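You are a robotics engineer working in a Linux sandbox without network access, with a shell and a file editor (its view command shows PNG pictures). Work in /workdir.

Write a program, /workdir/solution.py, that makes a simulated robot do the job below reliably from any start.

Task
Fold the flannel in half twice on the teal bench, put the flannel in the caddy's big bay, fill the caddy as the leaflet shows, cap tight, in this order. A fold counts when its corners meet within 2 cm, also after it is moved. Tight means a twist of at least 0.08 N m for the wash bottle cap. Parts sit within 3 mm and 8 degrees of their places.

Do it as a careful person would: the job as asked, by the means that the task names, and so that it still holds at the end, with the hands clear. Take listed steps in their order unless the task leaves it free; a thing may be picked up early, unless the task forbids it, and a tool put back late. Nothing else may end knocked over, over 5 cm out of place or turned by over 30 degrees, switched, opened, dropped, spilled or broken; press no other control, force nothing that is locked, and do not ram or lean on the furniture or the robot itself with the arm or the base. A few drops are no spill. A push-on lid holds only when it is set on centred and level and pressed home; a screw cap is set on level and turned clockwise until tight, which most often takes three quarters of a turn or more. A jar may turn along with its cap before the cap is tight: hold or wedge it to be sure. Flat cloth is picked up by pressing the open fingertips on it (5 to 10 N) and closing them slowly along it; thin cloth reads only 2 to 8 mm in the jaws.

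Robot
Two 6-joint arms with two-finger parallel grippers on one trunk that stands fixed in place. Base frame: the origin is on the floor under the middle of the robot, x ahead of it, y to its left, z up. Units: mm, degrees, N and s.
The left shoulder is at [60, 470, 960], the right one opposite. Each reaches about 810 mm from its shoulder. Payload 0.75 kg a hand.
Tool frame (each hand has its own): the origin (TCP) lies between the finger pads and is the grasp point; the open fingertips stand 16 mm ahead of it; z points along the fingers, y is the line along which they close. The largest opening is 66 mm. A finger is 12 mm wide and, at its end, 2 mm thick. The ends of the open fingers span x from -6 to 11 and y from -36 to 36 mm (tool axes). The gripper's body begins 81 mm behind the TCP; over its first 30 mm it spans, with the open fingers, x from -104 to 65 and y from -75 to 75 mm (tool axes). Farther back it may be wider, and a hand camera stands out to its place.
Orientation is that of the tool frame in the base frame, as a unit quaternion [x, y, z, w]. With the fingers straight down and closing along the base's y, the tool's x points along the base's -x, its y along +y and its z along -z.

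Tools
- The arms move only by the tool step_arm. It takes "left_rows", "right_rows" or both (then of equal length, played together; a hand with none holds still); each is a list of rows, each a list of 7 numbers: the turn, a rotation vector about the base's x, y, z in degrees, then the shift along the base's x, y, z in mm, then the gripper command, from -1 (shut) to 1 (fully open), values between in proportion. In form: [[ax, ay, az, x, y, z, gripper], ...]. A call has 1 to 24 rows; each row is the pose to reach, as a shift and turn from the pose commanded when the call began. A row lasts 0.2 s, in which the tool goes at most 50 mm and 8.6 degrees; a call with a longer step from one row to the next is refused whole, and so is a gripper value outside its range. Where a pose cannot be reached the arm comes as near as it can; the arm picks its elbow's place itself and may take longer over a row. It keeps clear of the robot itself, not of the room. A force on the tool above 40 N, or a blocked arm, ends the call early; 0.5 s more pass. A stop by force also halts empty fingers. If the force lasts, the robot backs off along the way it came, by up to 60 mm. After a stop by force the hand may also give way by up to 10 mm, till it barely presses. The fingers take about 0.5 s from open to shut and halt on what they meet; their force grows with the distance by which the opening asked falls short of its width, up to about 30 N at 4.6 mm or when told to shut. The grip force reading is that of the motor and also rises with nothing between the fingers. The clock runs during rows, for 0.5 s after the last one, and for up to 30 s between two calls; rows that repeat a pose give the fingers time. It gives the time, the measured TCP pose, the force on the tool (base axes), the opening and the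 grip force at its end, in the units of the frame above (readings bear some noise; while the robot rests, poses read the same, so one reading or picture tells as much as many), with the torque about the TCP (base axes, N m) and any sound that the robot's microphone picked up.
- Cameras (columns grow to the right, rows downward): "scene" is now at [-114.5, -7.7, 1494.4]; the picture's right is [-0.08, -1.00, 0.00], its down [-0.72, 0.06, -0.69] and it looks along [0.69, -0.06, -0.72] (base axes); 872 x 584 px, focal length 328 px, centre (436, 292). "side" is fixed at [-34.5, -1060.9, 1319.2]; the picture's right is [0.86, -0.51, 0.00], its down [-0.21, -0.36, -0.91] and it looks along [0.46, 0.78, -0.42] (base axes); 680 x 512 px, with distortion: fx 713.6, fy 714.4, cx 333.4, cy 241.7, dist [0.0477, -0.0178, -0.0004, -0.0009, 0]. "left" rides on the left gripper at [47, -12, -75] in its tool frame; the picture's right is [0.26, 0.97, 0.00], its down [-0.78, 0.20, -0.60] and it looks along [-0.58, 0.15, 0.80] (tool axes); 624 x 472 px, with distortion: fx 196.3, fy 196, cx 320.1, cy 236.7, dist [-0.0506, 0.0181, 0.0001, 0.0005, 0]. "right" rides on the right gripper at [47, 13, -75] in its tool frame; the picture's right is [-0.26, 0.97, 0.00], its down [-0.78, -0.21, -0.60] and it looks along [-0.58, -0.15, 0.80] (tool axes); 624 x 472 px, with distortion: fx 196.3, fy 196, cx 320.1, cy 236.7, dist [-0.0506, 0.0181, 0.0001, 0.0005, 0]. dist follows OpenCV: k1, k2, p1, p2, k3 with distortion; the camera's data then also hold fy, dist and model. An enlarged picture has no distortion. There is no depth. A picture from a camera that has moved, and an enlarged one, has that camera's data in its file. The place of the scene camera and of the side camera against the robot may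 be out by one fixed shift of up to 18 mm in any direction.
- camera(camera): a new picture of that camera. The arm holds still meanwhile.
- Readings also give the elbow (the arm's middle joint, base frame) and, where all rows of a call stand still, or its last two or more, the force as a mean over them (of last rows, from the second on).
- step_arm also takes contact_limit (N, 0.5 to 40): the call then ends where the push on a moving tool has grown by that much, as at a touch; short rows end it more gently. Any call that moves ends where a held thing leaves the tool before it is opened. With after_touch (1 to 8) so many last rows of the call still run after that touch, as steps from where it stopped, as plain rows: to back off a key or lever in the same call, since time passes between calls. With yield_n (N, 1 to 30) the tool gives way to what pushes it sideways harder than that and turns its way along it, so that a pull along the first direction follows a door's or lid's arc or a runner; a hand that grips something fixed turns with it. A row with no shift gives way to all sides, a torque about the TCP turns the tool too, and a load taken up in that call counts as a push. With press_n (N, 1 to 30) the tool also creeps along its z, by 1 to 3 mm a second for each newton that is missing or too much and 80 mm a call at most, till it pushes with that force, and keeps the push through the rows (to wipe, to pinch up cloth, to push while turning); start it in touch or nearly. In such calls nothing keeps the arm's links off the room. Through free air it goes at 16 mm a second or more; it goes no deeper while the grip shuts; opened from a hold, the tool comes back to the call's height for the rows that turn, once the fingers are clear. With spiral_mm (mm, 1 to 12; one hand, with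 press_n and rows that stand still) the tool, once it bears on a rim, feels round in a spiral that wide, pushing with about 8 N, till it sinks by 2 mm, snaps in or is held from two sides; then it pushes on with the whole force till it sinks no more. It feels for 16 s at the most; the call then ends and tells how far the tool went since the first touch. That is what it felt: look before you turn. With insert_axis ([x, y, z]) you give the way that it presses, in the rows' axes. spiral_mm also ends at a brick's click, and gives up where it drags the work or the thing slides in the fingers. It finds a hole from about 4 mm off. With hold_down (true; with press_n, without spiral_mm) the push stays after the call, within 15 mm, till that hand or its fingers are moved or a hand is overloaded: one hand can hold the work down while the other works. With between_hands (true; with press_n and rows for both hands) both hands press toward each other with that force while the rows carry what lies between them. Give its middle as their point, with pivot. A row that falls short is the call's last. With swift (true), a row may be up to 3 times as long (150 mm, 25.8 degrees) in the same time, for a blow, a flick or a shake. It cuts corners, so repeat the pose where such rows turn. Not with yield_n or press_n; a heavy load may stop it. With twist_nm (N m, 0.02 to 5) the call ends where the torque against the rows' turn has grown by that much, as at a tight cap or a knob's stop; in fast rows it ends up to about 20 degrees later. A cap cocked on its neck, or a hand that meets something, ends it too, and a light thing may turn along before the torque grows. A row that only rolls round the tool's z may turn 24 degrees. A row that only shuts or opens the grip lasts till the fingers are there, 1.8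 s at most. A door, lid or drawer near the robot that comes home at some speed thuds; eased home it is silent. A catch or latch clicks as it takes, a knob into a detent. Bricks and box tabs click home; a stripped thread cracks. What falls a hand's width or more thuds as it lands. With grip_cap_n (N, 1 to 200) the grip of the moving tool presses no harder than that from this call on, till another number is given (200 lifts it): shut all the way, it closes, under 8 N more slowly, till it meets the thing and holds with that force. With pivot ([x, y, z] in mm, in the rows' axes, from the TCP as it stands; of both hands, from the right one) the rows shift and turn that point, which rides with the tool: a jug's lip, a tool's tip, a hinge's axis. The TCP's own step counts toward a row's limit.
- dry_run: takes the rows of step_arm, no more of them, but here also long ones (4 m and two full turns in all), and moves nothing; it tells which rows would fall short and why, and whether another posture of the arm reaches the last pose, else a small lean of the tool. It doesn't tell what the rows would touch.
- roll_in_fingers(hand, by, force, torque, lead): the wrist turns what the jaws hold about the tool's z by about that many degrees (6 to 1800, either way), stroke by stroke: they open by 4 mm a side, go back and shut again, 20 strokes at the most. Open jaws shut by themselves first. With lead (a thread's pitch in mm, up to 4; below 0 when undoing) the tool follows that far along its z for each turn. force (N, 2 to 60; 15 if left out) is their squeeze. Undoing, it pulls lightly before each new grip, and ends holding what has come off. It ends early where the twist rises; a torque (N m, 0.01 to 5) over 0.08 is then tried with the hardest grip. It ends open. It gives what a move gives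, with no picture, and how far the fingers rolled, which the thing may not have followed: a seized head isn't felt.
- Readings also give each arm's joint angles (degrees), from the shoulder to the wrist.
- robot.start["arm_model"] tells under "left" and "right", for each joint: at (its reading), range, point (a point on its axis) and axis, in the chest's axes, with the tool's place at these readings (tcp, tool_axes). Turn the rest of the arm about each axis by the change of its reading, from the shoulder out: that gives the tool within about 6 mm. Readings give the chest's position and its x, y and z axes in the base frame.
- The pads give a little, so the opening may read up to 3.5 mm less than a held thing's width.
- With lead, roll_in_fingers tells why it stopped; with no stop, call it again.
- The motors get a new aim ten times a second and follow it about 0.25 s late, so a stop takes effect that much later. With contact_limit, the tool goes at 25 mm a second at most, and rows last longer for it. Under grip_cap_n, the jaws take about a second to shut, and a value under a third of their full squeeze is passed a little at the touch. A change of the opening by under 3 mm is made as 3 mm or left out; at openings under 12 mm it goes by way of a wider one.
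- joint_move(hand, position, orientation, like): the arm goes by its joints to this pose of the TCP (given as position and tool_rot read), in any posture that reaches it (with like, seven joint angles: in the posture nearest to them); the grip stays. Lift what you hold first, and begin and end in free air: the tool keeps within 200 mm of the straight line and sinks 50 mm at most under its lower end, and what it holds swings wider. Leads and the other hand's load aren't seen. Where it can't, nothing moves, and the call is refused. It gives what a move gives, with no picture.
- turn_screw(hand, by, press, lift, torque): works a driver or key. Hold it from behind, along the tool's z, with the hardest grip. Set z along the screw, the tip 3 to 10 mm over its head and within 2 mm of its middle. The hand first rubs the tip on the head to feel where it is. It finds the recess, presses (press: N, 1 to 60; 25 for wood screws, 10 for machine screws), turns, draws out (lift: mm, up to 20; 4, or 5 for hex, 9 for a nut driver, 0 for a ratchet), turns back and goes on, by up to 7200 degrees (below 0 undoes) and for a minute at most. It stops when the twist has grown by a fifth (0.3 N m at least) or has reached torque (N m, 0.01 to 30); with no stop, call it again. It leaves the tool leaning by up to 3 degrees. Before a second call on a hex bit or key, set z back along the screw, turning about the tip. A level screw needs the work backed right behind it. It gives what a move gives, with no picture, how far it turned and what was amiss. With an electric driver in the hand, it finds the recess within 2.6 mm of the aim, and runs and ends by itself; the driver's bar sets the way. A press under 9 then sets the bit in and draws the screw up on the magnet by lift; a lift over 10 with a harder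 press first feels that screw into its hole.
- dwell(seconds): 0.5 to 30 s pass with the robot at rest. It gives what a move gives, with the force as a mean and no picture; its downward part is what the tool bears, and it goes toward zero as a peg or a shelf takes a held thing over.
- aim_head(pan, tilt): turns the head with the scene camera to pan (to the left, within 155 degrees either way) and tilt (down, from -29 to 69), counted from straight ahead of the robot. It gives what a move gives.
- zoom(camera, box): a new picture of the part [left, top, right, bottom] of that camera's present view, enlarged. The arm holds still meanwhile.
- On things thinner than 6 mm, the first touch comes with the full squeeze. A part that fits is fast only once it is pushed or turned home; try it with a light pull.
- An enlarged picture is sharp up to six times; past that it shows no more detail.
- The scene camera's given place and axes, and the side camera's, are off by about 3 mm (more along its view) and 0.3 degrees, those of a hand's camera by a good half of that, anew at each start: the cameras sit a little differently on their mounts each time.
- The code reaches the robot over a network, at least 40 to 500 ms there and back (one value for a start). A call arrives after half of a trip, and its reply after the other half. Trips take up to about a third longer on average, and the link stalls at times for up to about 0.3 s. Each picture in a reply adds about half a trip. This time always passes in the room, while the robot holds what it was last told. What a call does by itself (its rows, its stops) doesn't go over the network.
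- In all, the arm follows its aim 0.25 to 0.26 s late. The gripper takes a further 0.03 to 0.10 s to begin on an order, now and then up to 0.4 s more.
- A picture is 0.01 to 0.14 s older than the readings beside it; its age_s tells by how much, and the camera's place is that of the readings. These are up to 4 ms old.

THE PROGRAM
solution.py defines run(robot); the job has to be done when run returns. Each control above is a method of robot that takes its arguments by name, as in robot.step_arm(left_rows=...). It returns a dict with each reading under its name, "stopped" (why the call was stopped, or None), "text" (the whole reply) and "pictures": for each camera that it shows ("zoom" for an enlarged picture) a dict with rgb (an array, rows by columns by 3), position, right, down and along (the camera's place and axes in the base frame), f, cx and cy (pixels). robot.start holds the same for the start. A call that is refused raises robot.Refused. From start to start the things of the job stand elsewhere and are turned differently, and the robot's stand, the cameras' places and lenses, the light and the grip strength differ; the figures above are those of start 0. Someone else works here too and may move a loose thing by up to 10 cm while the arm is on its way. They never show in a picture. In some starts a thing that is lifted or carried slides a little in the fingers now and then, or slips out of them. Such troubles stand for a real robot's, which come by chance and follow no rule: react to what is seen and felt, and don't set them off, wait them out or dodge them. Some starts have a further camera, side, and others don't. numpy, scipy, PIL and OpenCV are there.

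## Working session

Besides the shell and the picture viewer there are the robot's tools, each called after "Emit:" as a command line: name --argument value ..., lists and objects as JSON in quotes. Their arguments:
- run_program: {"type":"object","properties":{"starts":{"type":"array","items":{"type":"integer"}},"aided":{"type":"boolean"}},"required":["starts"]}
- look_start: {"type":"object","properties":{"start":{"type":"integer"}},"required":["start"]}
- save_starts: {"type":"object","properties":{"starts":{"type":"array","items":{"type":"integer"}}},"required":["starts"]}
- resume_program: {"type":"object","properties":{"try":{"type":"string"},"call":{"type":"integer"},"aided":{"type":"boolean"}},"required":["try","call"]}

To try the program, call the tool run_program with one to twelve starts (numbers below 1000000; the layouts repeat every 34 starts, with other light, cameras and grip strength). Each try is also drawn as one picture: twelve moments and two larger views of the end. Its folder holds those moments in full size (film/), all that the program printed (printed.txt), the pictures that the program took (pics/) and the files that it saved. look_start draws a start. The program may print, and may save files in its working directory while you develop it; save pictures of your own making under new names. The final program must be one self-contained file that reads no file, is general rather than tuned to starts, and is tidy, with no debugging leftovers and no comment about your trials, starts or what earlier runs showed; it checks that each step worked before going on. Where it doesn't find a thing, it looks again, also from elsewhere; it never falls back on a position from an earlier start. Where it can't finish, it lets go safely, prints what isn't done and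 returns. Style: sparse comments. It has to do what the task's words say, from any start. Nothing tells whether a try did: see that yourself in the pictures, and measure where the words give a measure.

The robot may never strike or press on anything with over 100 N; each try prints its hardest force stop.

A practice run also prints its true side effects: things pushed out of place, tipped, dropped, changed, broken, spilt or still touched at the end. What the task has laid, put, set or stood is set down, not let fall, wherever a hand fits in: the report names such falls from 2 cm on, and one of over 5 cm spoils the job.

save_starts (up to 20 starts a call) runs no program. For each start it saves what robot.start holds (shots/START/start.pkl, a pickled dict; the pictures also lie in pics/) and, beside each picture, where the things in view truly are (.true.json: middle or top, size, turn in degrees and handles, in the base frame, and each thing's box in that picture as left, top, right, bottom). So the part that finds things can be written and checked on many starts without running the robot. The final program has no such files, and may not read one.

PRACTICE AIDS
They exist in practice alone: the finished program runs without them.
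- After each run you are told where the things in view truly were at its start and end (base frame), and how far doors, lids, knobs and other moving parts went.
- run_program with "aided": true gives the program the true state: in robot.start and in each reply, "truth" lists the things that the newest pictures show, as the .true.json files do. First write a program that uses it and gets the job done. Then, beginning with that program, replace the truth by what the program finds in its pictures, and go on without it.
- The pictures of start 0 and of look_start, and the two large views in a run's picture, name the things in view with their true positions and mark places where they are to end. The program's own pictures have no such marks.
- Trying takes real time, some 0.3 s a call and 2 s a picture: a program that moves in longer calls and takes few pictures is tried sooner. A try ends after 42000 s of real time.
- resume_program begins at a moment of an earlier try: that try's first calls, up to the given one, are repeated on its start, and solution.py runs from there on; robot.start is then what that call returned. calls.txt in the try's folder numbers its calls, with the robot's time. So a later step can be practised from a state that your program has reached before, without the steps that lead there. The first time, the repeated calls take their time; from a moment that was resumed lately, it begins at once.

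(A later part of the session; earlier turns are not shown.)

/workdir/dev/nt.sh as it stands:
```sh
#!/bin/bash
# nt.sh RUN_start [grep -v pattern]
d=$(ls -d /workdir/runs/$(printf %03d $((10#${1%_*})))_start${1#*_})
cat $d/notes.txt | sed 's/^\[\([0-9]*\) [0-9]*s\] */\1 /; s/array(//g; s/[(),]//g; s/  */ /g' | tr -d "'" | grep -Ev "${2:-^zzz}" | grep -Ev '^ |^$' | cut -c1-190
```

Emit:
run_program --starts '[13,22,5]' --aided true

```text
start 13: the program ran to its end; ended at 395 s after 211 calls; force stops 0; side effects: none; picture: runs/066_start13/film.png
truly, at the start (base frame, mm): flannel middle [407.0, 221.0, 741.0], its own corners [[224.0, 346.0, 741.0], [281.0, 50.0, 741.0], [580.0, 100.0, 741.0], [523.0, 397.0, 743.0]], 100% lying open; teal bench top [520.0, 80.0, 740.0], turned -90.0 degrees; caddy's big bay top [451.0, -70.0, 748.0], turned -90.0 degrees; velvet record brush middle [253.0, -323.0, 758.0], turned 102.0 degrees; record wash bottle middle [326.0, -277.0, 780.0], turned -84.0 degrees; record weight middle [357.0, -422.0, 758.0], turned 125.0 degrees; spindle adapter middle [404.0, -323.0, 749.0], turned 5.0 degrees; spindle adapter middle [646.0, -256.0, 749.0], turned -81.0 degrees; stylus brush middle [387.0, -259.0, 760.0], turned 34.0 degrees; wash bottle cap middle [611.0, -397.0, 749.0], turned 51.0 degrees; brush stand middle [495.0, -235.0, 749.0], turned 180.0 degrees; record care caddy middle [385.0, -70.0, 761.0], turned -90.0 degrees; leaflet middle [683.0, 13.0, 873.0], turned -87.0 degrees
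truly, at the end (base frame, mm): flannel middle [455.0, -81.0, 752.0], its own corners [[532.0, -15.0, 751.0], [521.0, 4.0, 759.0], [525.0, -15.0, 760.0], [527.0, -19.0, 749.0]], 27% lying open; teal bench top [520.0, 80.0, 740.0], turned -90.0 degrees; caddy's big bay top [451.0, -70.0, 748.0], turned -90.0 degrees; velvet record brush middle [253.0, -323.0, 758.0], turned 102.0 degrees; record wash bottle middle [326.0, -277.0, 780.0], turned -84.0 degrees; record weight middle [357.0, -422.0, 758.0], turned 125.0 degrees; spindle adapter middle [404.0, -323.0, 749.0], turned 5.0 degrees; spindle adapter middle [646.0, -256.0, 749.0], turned -81.0 degrees; stylus brush middle [387.0, -259.0, 760.0], turned 34.0 degrees; wash bottle cap middle [611.0, -397.0, 749.0], turned 51.0 degrees; brush stand middle [495.0, -235.0, 749.0], turned 180.0 degrees

start 22: the program ran to its end; ended at 144 s after 82 calls; force stops 0; side effects: none; picture: runs/066_start22/film.png
truly, at the start (base frame, mm): flannel middle [457.0, 353.0, 741.0], its own corners [[275.0, 479.0, 741.0], [329.0, 183.0, 741.0], [629.0, 231.0, 741.0], [575.0, 528.0, 743.0]], 100% lying open; teal bench top [570.0, 130.0, 740.0], turned -90.0 degrees; caddy's big bay top [501.0, -20.0, 748.0], turned -90.0 degrees; velvet record brush middle [435.0, -164.0, 758.0], turned -8.0 degrees; record wash bottle middle [445.0, -243.0, 780.0], turned -81.0 degrees; record weight middle [620.0, -204.0, 758.0], turned 111.0 degrees; spindle adapter middle [417.0, -315.0, 749.0], turned 29.0 degrees; spindle adapter middle [609.0, -391.0, 749.0], turned 157.0 degrees; stylus brush middle [498.0, -343.0, 760.0], turned 39.0 degrees; wash bottle cap middle [339.0, -261.0, 749.0], turned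 100.0 degrees; record care caddy middle [435.0, -20.0, 761.0], turned -90.0 degrees; brush stand middle [545.0, -185.0, 749.0], turned 180.0 degrees
truly, at the end (base frame, mm): flannel middle [369.0, 289.0, 743.0], its own corners [[425.0, 440.0, 750.0], [445.0, 151.0, 744.0], [463.0, 149.0, 741.0], [428.0, 450.0, 742.0]], 55% lying open; teal bench top [570.0, 130.0, 740.0], turned -90.0 degrees; caddy's big bay top [501.0, -20.0, 748.0], turned -90.0 degrees; velvet record brush middle [435.0, -164.0, 758.0], turned -8.0 degrees; record wash bottle middle [445.0, -243.0, 780.0], turned -81.0 degrees; record weight middle [620.0, -204.0, 758.0], turned 111.0 degrees; spindle adapter middle [417.0, -315.0, 749.0], turned 29.0 degrees; spindle adapter middle [609.0, -391.0, 749.0], turned 157.0 degrees; stylus brush middle [498.0, -343.0, 760.0], turned 39.0 degrees; wash bottle cap middle [339.0, -261.0, 749.0], turned 100.0 degrees; brush stand middle [545.0, -185.0, 749.0], turned 180.0 degrees
Not done: fold the flannel; fold it again; put it in the big bay (right hand out of reach, approached as far as the arm can)

start 5: the program ran to its end; ended at 517 s after 271 calls; force stops 0; side effects: none; picture: runs/066_start5/film.png
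truly, at the start (base frame, mm): flannel middle [511.0, 173.0, 741.0], its own corners [[325.0, 294.0, 741.0], [388.0, -1.0, 741.0], [686.0, 56.0, 741.0], [624.0, 352.0, 743.0]], 100% lying open; teal bench top [670.0, -20.0, 740.0], turned -90.0 degrees; caddy's big bay top [601.0, -170.0, 748.0], turned -90.0 degrees; velvet record brush middle [376.0, -417.0, 758.0], turned 109.0 degrees; record wash bottle middle [774.0, -379.0, 780.0], turned -127.0 degrees; record weight middle [617.0, -405.0, 758.0], turned -59.0 degrees; spindle adapter middle [705.0, -390.0, 749.0], turned -115.0 degrees; spindle adapter middle [484.0, -492.0, 749.0], turned -58.0 degrees; stylus brush middle [503.0, -429.0, 760.0], turned -48.0 degrees; wash bottle cap middle [541.0, -359.0, 749.0], turned -131.0 degrees; record care caddy middle [535.0, -170.0, 761.0], turned -90.0 degrees
truly, at the end (base frame, mm): flannel middle [594.0, -184.0, 753.0], its own corners [[690.0, -177.0, 755.0], [665.0, -80.0, 749.0], [656.0, -99.0, 763.0], [679.0, -179.0, 749.0]], 33% lying open; teal bench top [670.0, -20.0, 740.0], turned -90.0 degrees; caddy's big bay top [602.0, -170.0, 748.0], turned -90.0 degrees; velvet record brush middle [376.0, -417.0, 758.0], turned 109.0 degrees; record wash bottle middle [774.0, -379.0, 780.0], turned -127.0 degrees; record weight middle [617.0, -405.0, 758.0], turned -59.0 degrees; spindle adapter middle [705.0, -390.0, 749.0], turned -115.0 degrees; spindle adapter middle [484.0, -492.0, 749.0], turned -58.0 degrees; stylus brush middle [503.0, -429.0, 760.0], turned -48.0 degrees; wash bottle cap middle [541.0, -359.0, 749.0], turned -131.0 degrees; brush stand middle [645.0, -335.0, 749.0], turned -180.0 degrees; record care caddy middle [535.0,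 -170.0, 761.0], turned -90.0 degrees
Not done: put it in the big bay (the flannel could not be brought into the bay)
```

```bash
cd /workdir; ls; ls runs | tail -8; wc -l src/*.py; cd dev; ./nt.sh 066_start22 | tail -60
```

```text
build.py
dev
exp
mont.py
pics
runs
shots
show.py
solution.py
src
start0
tmp
tools_m.py
061_start7
062_start7
063_start7
064_start7
065_start7
066_start13
066_start22
066_start5
   239 src/a_geom.py
   322 src/b_arm.py
   224 src/c_fit.py
   181 src/d_shapes.py
    79 src/e_room.py
   109 src/f_flannel.py
   109 src/m_bench.py
   413 src/p_parts.py
   415 src/q_fold.py
    25 src/y_job.py
     3 src/z_main.py
  2119 totalls: cannot access '/workdir/runs/066_startstart22': No such file or directory
cat: /notes.txt: No such file or directory
```

```bash
cd /workdir; cat src/q_fold.py
```

```text
# ---------------------------------------------------------------- folding

TURNED_OVER = pose(R=np.diag([-1.0, 1.0, -1.0]))
TURNED_ROUND = pose(R=np.diag([-1.0, -1.0, 1.0]))
# For so many layers: the jaws' opening, how far in from the left and right they pinch, their forward tilt, their push.
PINCHES = {1: (36, (26, 26), 1, 5), 2: (48, (16, 26), 3, 7)}
# For the left and right end of the edge that is laid: how far it will unroll from the hand; its aim, ahead and to the
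# left of the corner below (inner layers stand out, and the top one draws back on the way into the bay); what a miss weighs.
LAYS = {1: ((50, 43), [(-1, 5, 0), (3, 5, 0)], [(1, 1), (1, 0)]),
        2: ((31, 31), [(0, 8, 0), (5, 8, 0)], [(0.2, 0.2), (1, 1)])}
# Where a laid corner is patted: so far ahead of it, and so far in from its side.
PATS = {1: ((-10, 15), (-9, 5)), 2: ((-2, 4), (5, 2))}


def tip_pose(arm, p, yaw=0.0, width=0.0, lean=10.0, dip=0.0):
    """The hand turned to the other one, jaws along yaw, its nearer fingertip at p (z from the bench).
    It leans further, and then tips forward, as far as its reach demands."""
    side = np.sign(arm.shoulder[1])
    for total in np.arange(lean, 85):
        over = min(total, max(lean, 35))
        R = rot(np.cross(toward(yaw), UP) * (dip + total - over) * DEG) @ hand_pose(p, yaw - 90 * side, over)[:3, :3]
        T = pose(p + UP * (BENCH + 6 * np.sin(over * DEG)), R) @ pose((-4, side * width / 2, -TIP))
        if arm.stretch(T) < -8:
            break
    return T


def level_pose(arm, p, facing, lean=0.0):
    """The middle between the fingertips at p (z from the bench), leaning toward facing, and more if the reach demands."""
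    for lean in np.arange(lean, 60, 0.5):
        T = hand_pose(p + UP * (BENCH + 6 * np.sin(lean * DEG)), facing, lean) @ pose((-4, 0, -TIP))
        if arm.stretch(T) < -10:
            break
    return T


def above(p, height):
    return np.asarray(p) * (1, 1, 0) + height * UP


class Folding(Parts):
    """Folds the flannel with both hands, always from its near edge to its far one, in a lane beside the caddy."""

    def __init__(self, robot):
        super().__init__(robot)
        self.pattern = self.hold = None

    @property
    def lane(self):
        """The near edge before a fold, the far edge after it, and the right edge."""
        x, y = self.caddy[:2, 3]
        return max(292, x - 155), min(max(450, x - 10), 410 - 1.1 * y), y + 143

    def flannel(self, height):
        """With the hands out of the way: a view of the flannel on the bench, and its outline."""
        self.park_both()
        low, high = self.caddy[:3, 3] + vec(-240, 60, 0), self.caddy[:3, 3] + vec(260, 700, 0)
        view = self.scene(box_corners(low, high))
        view.hide(apply(self.caddy, box_corners((-165, -103, 0), (165, 103, RIM))), 2)
        view.hide(apply(self.leaflet, PAGE * (1, 1, 0.94) + 18 * UP), 0)
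        points = flannel_points(view, low, high, height)
        if len(points) < 8000:
            raise Trouble("the flannel was not found")
        outline = Outline(points)
        note('outline', outline.corners[:, :2].round().tolist(), 2 * outline.half[:2], outline.yaw); cloth_note(self, view, 'flannel', seen=outline.corners)  #dev
        return view, outline

    # Hands on the cloth

    def poses(self, points, yaw=0.0, share=25.0, **shape):
        """Poses for the hands at these points. Close together they lean apart, the right one by share at least."""
        poses = {arm: tip_pose(arm, p, yaw, **shape) for arm, p in points.items()}
        if len(points) == 2 and norm(points[self.left] - points[self.right]) < 200:
            poses[self.right] = tip_pose(self.right, points[self.right], yaw, lean=share, **shape)
            lean = np.degrees(np.arcsin(poses[self.right][:3, 2] @ toward(yaw + 90)))
            poses[self.left] = tip_pose(self.left, points[self.left], yaw, lean=max(64 - lean, 20), **shape)
        return poses

    def move(self, stops, speed, yaw=0.0, trim=False, arms=None, **shape):
        poses = [self.poses(points, yaw, **shape) for points in stops]
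        go({arm: [P[arm] for P in poses] for arm in arms or stops[0]}, speed=speed, width=shape.get("width"), trim=trim)

    def hover(self, points, yaw=0.0, **shape):
        for arm, T in self.poses(points, yaw, **shape).items():
            self.travel(T, arm=arm, width=shape.get("width", 0))

    def press(self, arms, drop, force, tries=5):
        """Lowers the hands by drop and presses down with about this force, until they are raised again."""
        free = {arm: np.clip(arm.value("wrist_force")[2], 1.5, 6) for arm in arms}
        more = dict.fromkeys(arms, force)
        for lower in [drop] + [0] * (tries - 1):
            for arm in more:
                arm.push += more[arm]
            if lower:
                go({arm: [shifted(arm.aim, -UP * lower)] for arm in more}, speed=30)
            else:
                play({arm: ([arm.holding(arm.goal)], arm.grip) for arm in more})
            short = {arm: force + free[arm] - arm.value("wrist_force")[2] for arm in more}
            note('  press', [(a.side, '%.1f push %.1f f %.1f' % (tip_height(a), a.push, force - short[a]), a.value('wrist_force')[:2]) for a in more])  #dev
            more = {arm: max(min(short[arm], force), (580 / norm((arm.aim[:3, 3] - arm.shoulder)[:2])) ** 2)
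                    for arm in more if short[arm] > force / 5}
            if not more:
                break

    def tow(self, arm, spot, shift, height):
        """Pulls the flannel along by a spot near its leading edge, under the shut fingertips."""
        T = hand_pose(above(spot, BENCH + height + 2), heading(shift), 20) @ pose((-4, 0, -TIP))
        self.travel(shifted(T, 40 * UP), arm=arm, width=0)
        arm.go(shifted(T, 10 * UP), speed=80)
        self.press([arm], 10 + height, 8)
        arm.go(shifted(arm.aim, shift), speed=40)
        note('  towed', shift, arm.value('wrist_force'), tip_height(arm))  #dev
        arm.go(shifted(arm.aim, 50 * UP), speed=80)

    def slide(self, outline, end, spots):
        """Drags the folded flannel to this pose under the shut fingertips, set on these spots of it.
        Where the leaflet leaves too little room, the hands draw it back, or draw it up into a wave."""
        def least(T):
            return apply(T, SQUARE * outline.half).min(0) * vec(1, 1, 0)

        change = gap(end, outline.T)
        bound = np.minimum(least(outline.T), least(end))
        path = [nudged(outline.T, change * s) for s in np.linspace(0, 1, int(norm(change * vec(1, 1, 0, 0, 0, 190)) / 25) + 2)]
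        path = [shifted(T, np.maximum(bound - least(T), 0)) for T in path]

        def at(T, height):
            rim = apply(T, lattice(-outline.half, outline.half * (1, 1, 0), 10))
            local = apply(inv(self.leaflet), rim) * (1 / self.leaflet[0, 0], 1, 0)
            over = max(np.minimum(local[:, 0] + 8, 1.5 * (255 - local[:, 1])).max(), 0) * (T is not path[0])
            points = {arm: above(apply(T, spot), height) for arm, spot in spots.items()}
            return {arm: p - toward(0) * np.clip(p[0] - 304, 0, over) for arm, p in points.items()}

        self.hover(at(path[0], 40))
        self.move([at(path[0], 12)], 80)
        self.press(spots, 11, 5)
        self.move([at(T, 1) for T in path[1:]], 70)
        note('  slid', [(a.side, a.value('wrist_force')) for a in spots])  #dev
        self.move([at(path[-1], 50)], 80)

    def pat(self, corners, yaw, layers):
        """Presses these corners flat with the shut fingertips."""
        for ahead, inset in PATS[layers]:
            def at(height):
                return {arm: above(p + ahead * toward(yaw) - np.sign(arm.shoulder[1]) * inset * toward(yaw + 90), height)
                        for arm, p in corners.items()}

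            self.move([at(32)], 80, yaw, width=0)
            self.move([at(22)], 60, yaw, True, width=0)
            self.press(corners, 22, 6, 1)
            self.move([at(32)], 80, yaw, width=0)
            cloth_note(self, self.scene(widened(np.array(list(corners.values())), 50)), 'patted')  #dev

    def corner(self, arm, guess, ahead, inward, layers, inset=14):
        view = arm.look(widened(guess[None], 65))
        view.hide(apply(self.caddy, box_corners((-165, -103, 0), (165, 103, RIM))), 6)
        seen = corner_in(view, guess, ahead, inward, 1.5 * layers, inset)
        note('  corner', arm.side, seen if seen is None else (seen[:2], (seen - guess)[:2])); keep_view(view, what='corner', guess=guess, seen=seen)  #dev
        return seen

    def gather(self, arms):
        """Shuts the pressing fingers slowly. Returns False if a stop cut that short."""
        try:
            set_widths(arms, 0, int(arms[0].width / 13) + 1)
        except Stopped:
            return False
        return True

    def pinch(self, outline, layers):
        """Pinches up the near edge, with all its layers, by its two corners.
        Returns False if it is no longer where the outline has it."""
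        (width, insets, dip, force), yaw = PINCHES[layers], outline.yaw
        ahead, inward = toward(yaw), {self.left: toward(yaw - 90), self.right: toward(yaw + 90)}
        corners, inset, missing = dict(zip(self.hands, outline.corners)), dict(zip(self.hands, insets)), self.hands

        def at(height, forward=0.0):
            return {arm: above(corners[arm] + inset[arm] * inward[arm] + (forward - 5.5) * ahead, height) for arm in self.hands}

        def left_behind(arm):
            seen = self.corner(arm, corners[arm], ahead, inward[arm], layers)
            return seen is not None and (seen - corners[arm]) @ (ahead + inward[arm]) < 20

        self.hover(at(40), yaw, width=width, dip=dip)
        for attempt in range(6):
            for arm in missing:
                seen = self.corner(arm, corners[arm], ahead, inward[arm], layers, inset[arm])
                if not attempt and (seen is None or norm(seen - corners[arm]) > 16):
                    return False
                corners[arm] = corners[arm] if seen is None else seen
            self.move([at(7 + layers)], 60, yaw, True, missing, width=width, dip=dip)
            self.press(missing, 7 + layers, force + min(attempt, 3))
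            note('  tips', [(a.side, apply(a.T, (4, -np.sign(a.shoulder[1]) * width / 2, TIP)) - at(BENCH)[a]) for a in missing])  #dev
            if self.gather(missing):
                note('  shut', self.left.width, self.right.width)  #dev
                self.move([at(35, width / 2 + 8)], 60, yaw)
                missing = [arm for arm in self.hands if arm.width < 1.1 * min(layers, 2) or layers > 1 and left_behind(arm)]
                note('  pinched', self.left.width, self.right.width, [a.side for a in missing])  #dev
                if not missing:
                    self.hold = norm(corners[self.left] - corners[self.right]) / 2 - vec(*insets)
                    return True
                self.move([at(4 + 2 * layers, width / 2 + 8)], 50, yaw)
            set_widths(missing, width, 2)
            self.move([at(40)], 60, yaw, False, missing, width=width, dip=dip)
        raise Trouble("the flannel could not be pinched up")

    def apart(self, middle, yaw=0.0):
        return {arm: middle + toward(yaw + 90) * out for arm, out in zip(self.hands, self.hold * (1, -1))}

    def unroll(self, points, yaw):
        """Opens the jaws forward from where the nearer fingers are, so that the pinched edge unrolls."""
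        widths = vec(12, 22, 34, 50)
        poses = [self.poses(points, yaw, width=width) for width in widths]
        play({arm: (arm.commands([P[arm] for P in poses]), arm.grip_for(widths)) for arm in self.hands})

    def far_corners(self, marks, layers):
        """The far corners of the part that lies on the bench, as the hands see them near these marks."""
        seen = [self.corner(arm, mark, toward(180), toward(way), layers) for arm, mark, way in zip(self.hands, marks, (-90, 90))]
        return np.array([mark if p is None else p for mark, p in zip(marks, seen)])

    def fold(self, outline, layers, turned, patch, ends):
        """Lays the held edge on the far one, and anew while it misses. turned: the pose of the pattern on the turned
        part if all were exact; patch: the bounds of a piece that will lie flat; ends: the two ends of the held edge."""
        (_, far, edge), (bites, spare, weights) = self.lane, map(np.array, LAYS[layers])
        track, low = edge + outline.half[1] - 3, 7 + 4 * layers
        cramp = max(450 - far, 0)
        self.move([self.apart(vec(far - back + cramp, track, height + cramp)) for back, height in ((190, 85), (232, 100))], 90)
        self.move([self.apart(vec(far - 130, track, 92))], 80)
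        marks = self.far_corners(above(apply(flat_pose(far - HALF, track) @ turned, ends), BENCH), layers)
        yaw = heading(marks[0] - marks[1]) - 90
        ahead, points = toward(yaw), self.apart(above((marks + spare).mean(0), low), yaw)
        points = {arm: points[arm] - ahead * bite for arm, bite in zip(self.hands, bites)}

        def arc(*stops):
            return [{arm: above(p - ahead * back, height) for arm, p in points.items()} for back, height in stops]

        for left in (3, 2, 1, 0):
            self.move(arc((45, 80), (17, 52), (4, 28), (0, low)), 70, yaw)
            marks = self.far_corners(marks, layers)
            view = self.scene(widened(np.r_[marks, marks - (HALF, 0, 0)], 30))
            T, score = self.pattern.find(view, laid_on(ends, marks + UP * 5 * layers, turned) @ turned, *patch)
            at = apply(T, ends) if score > 0.45 else marks + spare
            hinge, misses = at.mean(0) - ahead * HALF, (marks + spare - at)[:, :2] * weights
            cloth_note(self, view, 'over', marks=marks, ends=at, lines=apply(T, self.pattern.patch(*patch)))  #dev
            ways = (np.stack([np.tile(ahead, (2, 1)), np.cross(UP, at - hinge)], -1)[:, :2] * weights[..., None]).reshape(4, 2)
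            slip, turn = np.linalg.lstsq(ways, misses.ravel(), rcond=None)[0]
            note('  over', score, (marks + spare - at)[:, :2].round(1).tolist(), slip, turn / DEG)  #dev
            if not left or np.abs(ways @ (slip, turn)).max() < 2.8:
                break
            self.move(arc((25, 50), (70, 88)), 80, yaw)
            points = {arm: p + ahead * slip * 1.15 + np.cross(UP, p - hinge) * turn * 0.8 for arm, p in points.items()}
        checkpoint(self, 'over%d' % layers)  #dev
        self.unroll(points, yaw)
        points = {arm: points[arm] + ahead * ((end - points[arm]) @ ahead - 8) for arm, end in zip(self.hands, marks + spare)}
        self.move([points], 50, yaw, width=44, dip=8)
        self.press(self.hands, low - 2 * layers, 4, 2)
        self.move(arc((0, 35)), 80, yaw, width=44, dip=8)
        cloth_note(self, self.scene(widened(marks, 30)), 'unrolled')  #dev
        corners = dict(zip(self.hands, at))
        if layers == 2:
            del corners[self.left]
            self.rise(self.left, 70)
            self.left.go(shifted(self.left.aim, vec(0, 60, 20)))
        self.pat(corners, yaw, layers)

    def first_fold(self):
        """Takes the open flannel, towing it first if its near corners are cramped or out of reach, and folds it."""
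        least = max(self.left.error[6] + 265, self.caddy[0, 3] - 195)
        for _ in range(7):
            view, outline = self.flannel(2)
            if not outline.measures(2 * HALF + 10, 2 * HALF + 6, 20):
                raise Trouble("the flannel does not lie open and flat")
            outline.complete()
            self.pattern = self.pattern or Pattern(view, outline)
            lack = least - outline.corners[:2, 0].min()
            beyond = norm((outline.corners[1] - self.right.shoulder)[:2]) - 685
            if lack > 0:
                spot = apply(outline.T, (125, np.clip(12 * outline.yaw, -50, 110), 0))
                self.tow(self.left, spot, toward(0) * (lack + 12), 0)
            elif beyond > 0:
                self.tow(self.left, apply(outline.T, (-30, -130, 0)), toward(-90) * (beyond + 15), 0)
            elif self.pinch(outline, 1):
                self.fold(outline, 1, TURNED_OVER, ((-85, -200), (-15, 200)), self.pattern.corners[:2])
                checkpoint(self, 'fold1')  #dev
                return
        raise Trouble("the flannel could not be taken by its corners")

    def turn(self):
        near, _, edge = self.lane
        view, outline = self.flannel(5)
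        self.slide(outline, flat_pose(near + HALF, edge + HALF / 2, -94), {self.left: vec(-52, 110, 0), self.right: vec(55, -130, 0)})
        checkpoint(self, 'turned')  #dev

    def second_fold(self):
        self.turn()
        for _ in range(3):
            view, outline = self.flannel(5)
            if self.pinch(outline, 2):
                break
        turned = flat_pose(0, HALF / 2, -90, 0) @ TURNED_OVER @ TURNED_ROUND
        self.fold(outline, 2, turned, ((15, -85), (200, -15)), np.array([self.pattern.middles[1], self.pattern.corners[2]]))
        checkpoint(self, 'fold2')  #dev

    # Into the bay

    @property
    def bay(self):
        return self.caddy @ pose(above(BAY, 0))

    def packet(self):
        """With the hands out of the way: the outline of the folded flannel, in the bay or beside it,
        and by how many quarter turns its loose corners, where the red hems meet, come to lie at the far left."""
        self.park_both()
        low, high = self.bay[:3, 3] + vec(-300, -115, 0), self.bay[:3, 3] + vec(135, 450, 0)
        view = self.scene(box_corners(low, high))
        wood = np.median(view.pick(redness(view), view.project(apply(self.caddy, lattice((-160, -100, RIM), (160, -100, RIM), 4)))))
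        points = flannel_points(view, low, high, 12, np.clip(wood + 0.1, 0.5, 0.66))
        if len(points) < 8000:
            raise Trouble("the flannel was not found")
        outline, red = Outline(points), view.pick(redness(view), view.project(points + 12 * UP))
        view.hide(np.r_[points[::40], points[::40] + 30 * UP], 8)
        self.follow_caddy(view)
        hems = apply(inv(outline.T), points[red >= np.percentile(red, 95)]).mean(0)
        note('packet', wood, apply(inv(self.bay), outline.corners)[:, :2].round().tolist(), 2 * outline.half[:2], outline.yaw, heading(hems)); cloth_note(self, view, 'packet', seen=outline.corners)  #dev
        return outline, round(wrap(45 - heading(hems)) / 90)

    def draw_in(self, start, end, lean=0.0):
        """Drags the packet within the bay under the right fingertips, which press on it at start."""
        shares = np.linspace(0, 1, int(norm(end - start) / 30) + 2)[1:]
        self.right.go(*(level_pose(self.right, above(start + (end - start) * s, 11), 78, lean * (1 - s)) for s in shares), speed=50)
        self.right.go(shifted(self.right.aim, 45 * UP), speed=60)

    def centre(self, outline):
        """Draws the packet, which is mostly inside the bay, to its middle."""
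        arm, middle = self.right, apply(inv(self.bay), outline.corners.mean(0))
        start = middle + vec(0, min(40 - middle[1], 0), 0)
        start, end = apply(self.bay, [start, start - middle])
        self.travel(level_pose(arm, above(start, 60), 78), width=30)
        arm.go(level_pose(arm, above(start, 25), 78), speed=80, trim=True)
        self.press([arm], 14, 6)
        self.draw_in(start, end)

    def beside_bay(self):
        """Where the packet waits to cross the wall: nearer to the robot if the reach demands it."""
        for x in range(-4, -45, -4):
            if max(norm((apply(self.bay, (x + dx, y, 0)) - arm.shoulder)[:2])
                   for arm, dx, y in ((self.left, 40, 130), (self.right, 0, 155))) < 715:
                break
        return self.bay @ pose((x, 221, 0))

    def cross_wall(self, outline):
        """The left hand presses the corners together and pushes, while the right one lifts the crease over the wall.
        Then the right one presses all layers inside the bay and draws the rest in."""
        left, right = self.hands
        ahead, inward = toward(outline.yaw), toward(outline.yaw + 90)
        pin, crease = outline.corners[3] - 36 * ahead - 26 * inward, outline.corners[1:3].mean(0) + 12 * inward
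        way = self.bay[:3, 1] * (131 - apply(inv(self.bay), pin)[1])
        pin = pin - ahead * np.clip(1.4 * (norm((pin + way - left.shoulder)[:2]) - 718), 0, 40)
        facings = {left: left.bearing(pin + way) - 10, right: right.bearing(crease) + 10}

        def at(arm, p, height):
            return level_pose(arm, above(p, height), facings[arm], 38 if arm is left else 30)

        self.travel(at(left, pin, 50), arm=left, width=30)
        self.travel(at(right, crease, 50), arm=right, width=42)
        go({left: [at(left, pin, 16)], right: [at(right, crease, 15)]}, speed=60, trim=True)
        self.press(self.hands, 13, 6, 3)
        if not self.gather([right]):
            return
        right.go(at(right, crease + 8 * inward, 30), at(right, crease + 20 * inward, 52), speed=50)
        note('  crease', right.width)  #dev
        if right.width < 1.2:
            return
        go({left: [at(left, pin + way * s, 3) for s in (0.55, 1)],
            right: [at(right, crease + way * s + slack * inward, height) for s, slack, height in ((0.55, 20, 52), (1, 12, 30))]}, speed=50)
        right.set_width(42, 3)
        start = apply(self.bay, (apply(inv(self.bay), crease)[0] + 12, 70, 0))
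        right.go(shifted(right.aim, 22 * UP), speed=60)
        go({left: [at(left, pin + way + 14 * inward, 3)], right: [level_pose(right, above(start, 45), 78, 37)]}, speed=50)
        right.go(level_pose(right, above(start, 25), 78, 37), speed=50, trim=True)
        self.press([right], 14, 5, 3)
        cloth_note(self, self.scene(widened(outline.corners, 90)), 'pressed')  #dev
        left.go(shifted(left.aim, 50 * UP), speed=60)
        self.draw_in(start, apply(self.bay, (12, -58, 0)), 37)

    def stow(self):
        """Turns the packet's crease toward the caddy, and brings the packet over the wall into the bay."""
        for _ in range(10):
            (outline, quarters), beside = self.packet(), self.beside_bay()
            local, miss = apply(inv(self.bay), outline.points), gap(outline.T, beside)
            if (np.abs(local[:, :2]) < (92, 95)).mean(0).min() > 0.995:
                checkpoint(self, 'stowed')  #dev
                return
            try:
                if np.percentile(local[:, 1], 20) < 45:
                    self.centre(outline)
                elif quarters:
                    spot = 62 * toward(30 if quarters > 0 else 100)
                    end = flat_pose(*outline.T[:2, 3], np.copysign(90, quarters))
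                    self.slide(outline, end, {self.left: spot, self.right: -spot})
                elif np.abs(miss / vec(15, 10, 1, 1, 1, 8 * DEG)).max() > 1:
                    self.slide(outline, beside, {self.left: vec(30, 50, 0), self.right: vec(-45, -45, 0)})
                else:
                    checkpoint(self, 'beside')  #dev
                    self.cross_wall(outline)
            except Stopped as stop:
                note('STOPPED', stop)  #dev
            self.let_be()
        raise Trouble("the flannel could not be brought into the bay")

    def let_be(self):
        """Opens the hands that pinch the flannel, close over it, and raises them."""
        for arm in self.hands:
            if arm.width < 20 and arm.aim[2, 3] < BENCH + 130:
                arm.go(shifted(arm.aim, UP * min(BENCH + 42 - arm.aim[2, 3], 0)), speed=50)
                arm.set_width(46, 2)
            self.rise(arm, 80)
```

```bash
cd /workdir/dev; cat nt.sh; ./nt.sh 066_22 2>&1| tail -5; ./nt.sh 66_22 2>&1 | tail -5
```

```text
#!/bin/bash
# nt.sh RUN_start [grep -v pattern]
d=$(ls -d /workdir/runs/$(printf %03d $((10#${1%_*})))_start${1#*_})
cat $d/notes.txt | sed 's/^\[\([0-9]*\) [0-9]*s\] */\1 /; s/array(//g; s/[(),]//g; s/  */ /g' | tr -d "'" | grep -Ev "${2:-^zzz}" | grep -Ev '^ |^$' | cut -c1-190
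71 over 0.78 [[4.5 8.2] [-5.6 -16.8]] -0.51 -0.29
71 CHECKPOINT over1
74 TROUBLE Traceback most recent call last:
<run_path>.Stopped: right hand out of reach approached as far as the arm can
82 END wall 284.68 cpu 9.87
71 over 0.78 [[4.5 8.2] [-5.6 -16.8]] -0.51 -0.29
71 CHECKPOINT over1
74 TROUBLE Traceback most recent call last:
<run_path>.Stopped: right hand out of reach approached as far as the arm can
82 END wall 284.68 cpu 9.87
```

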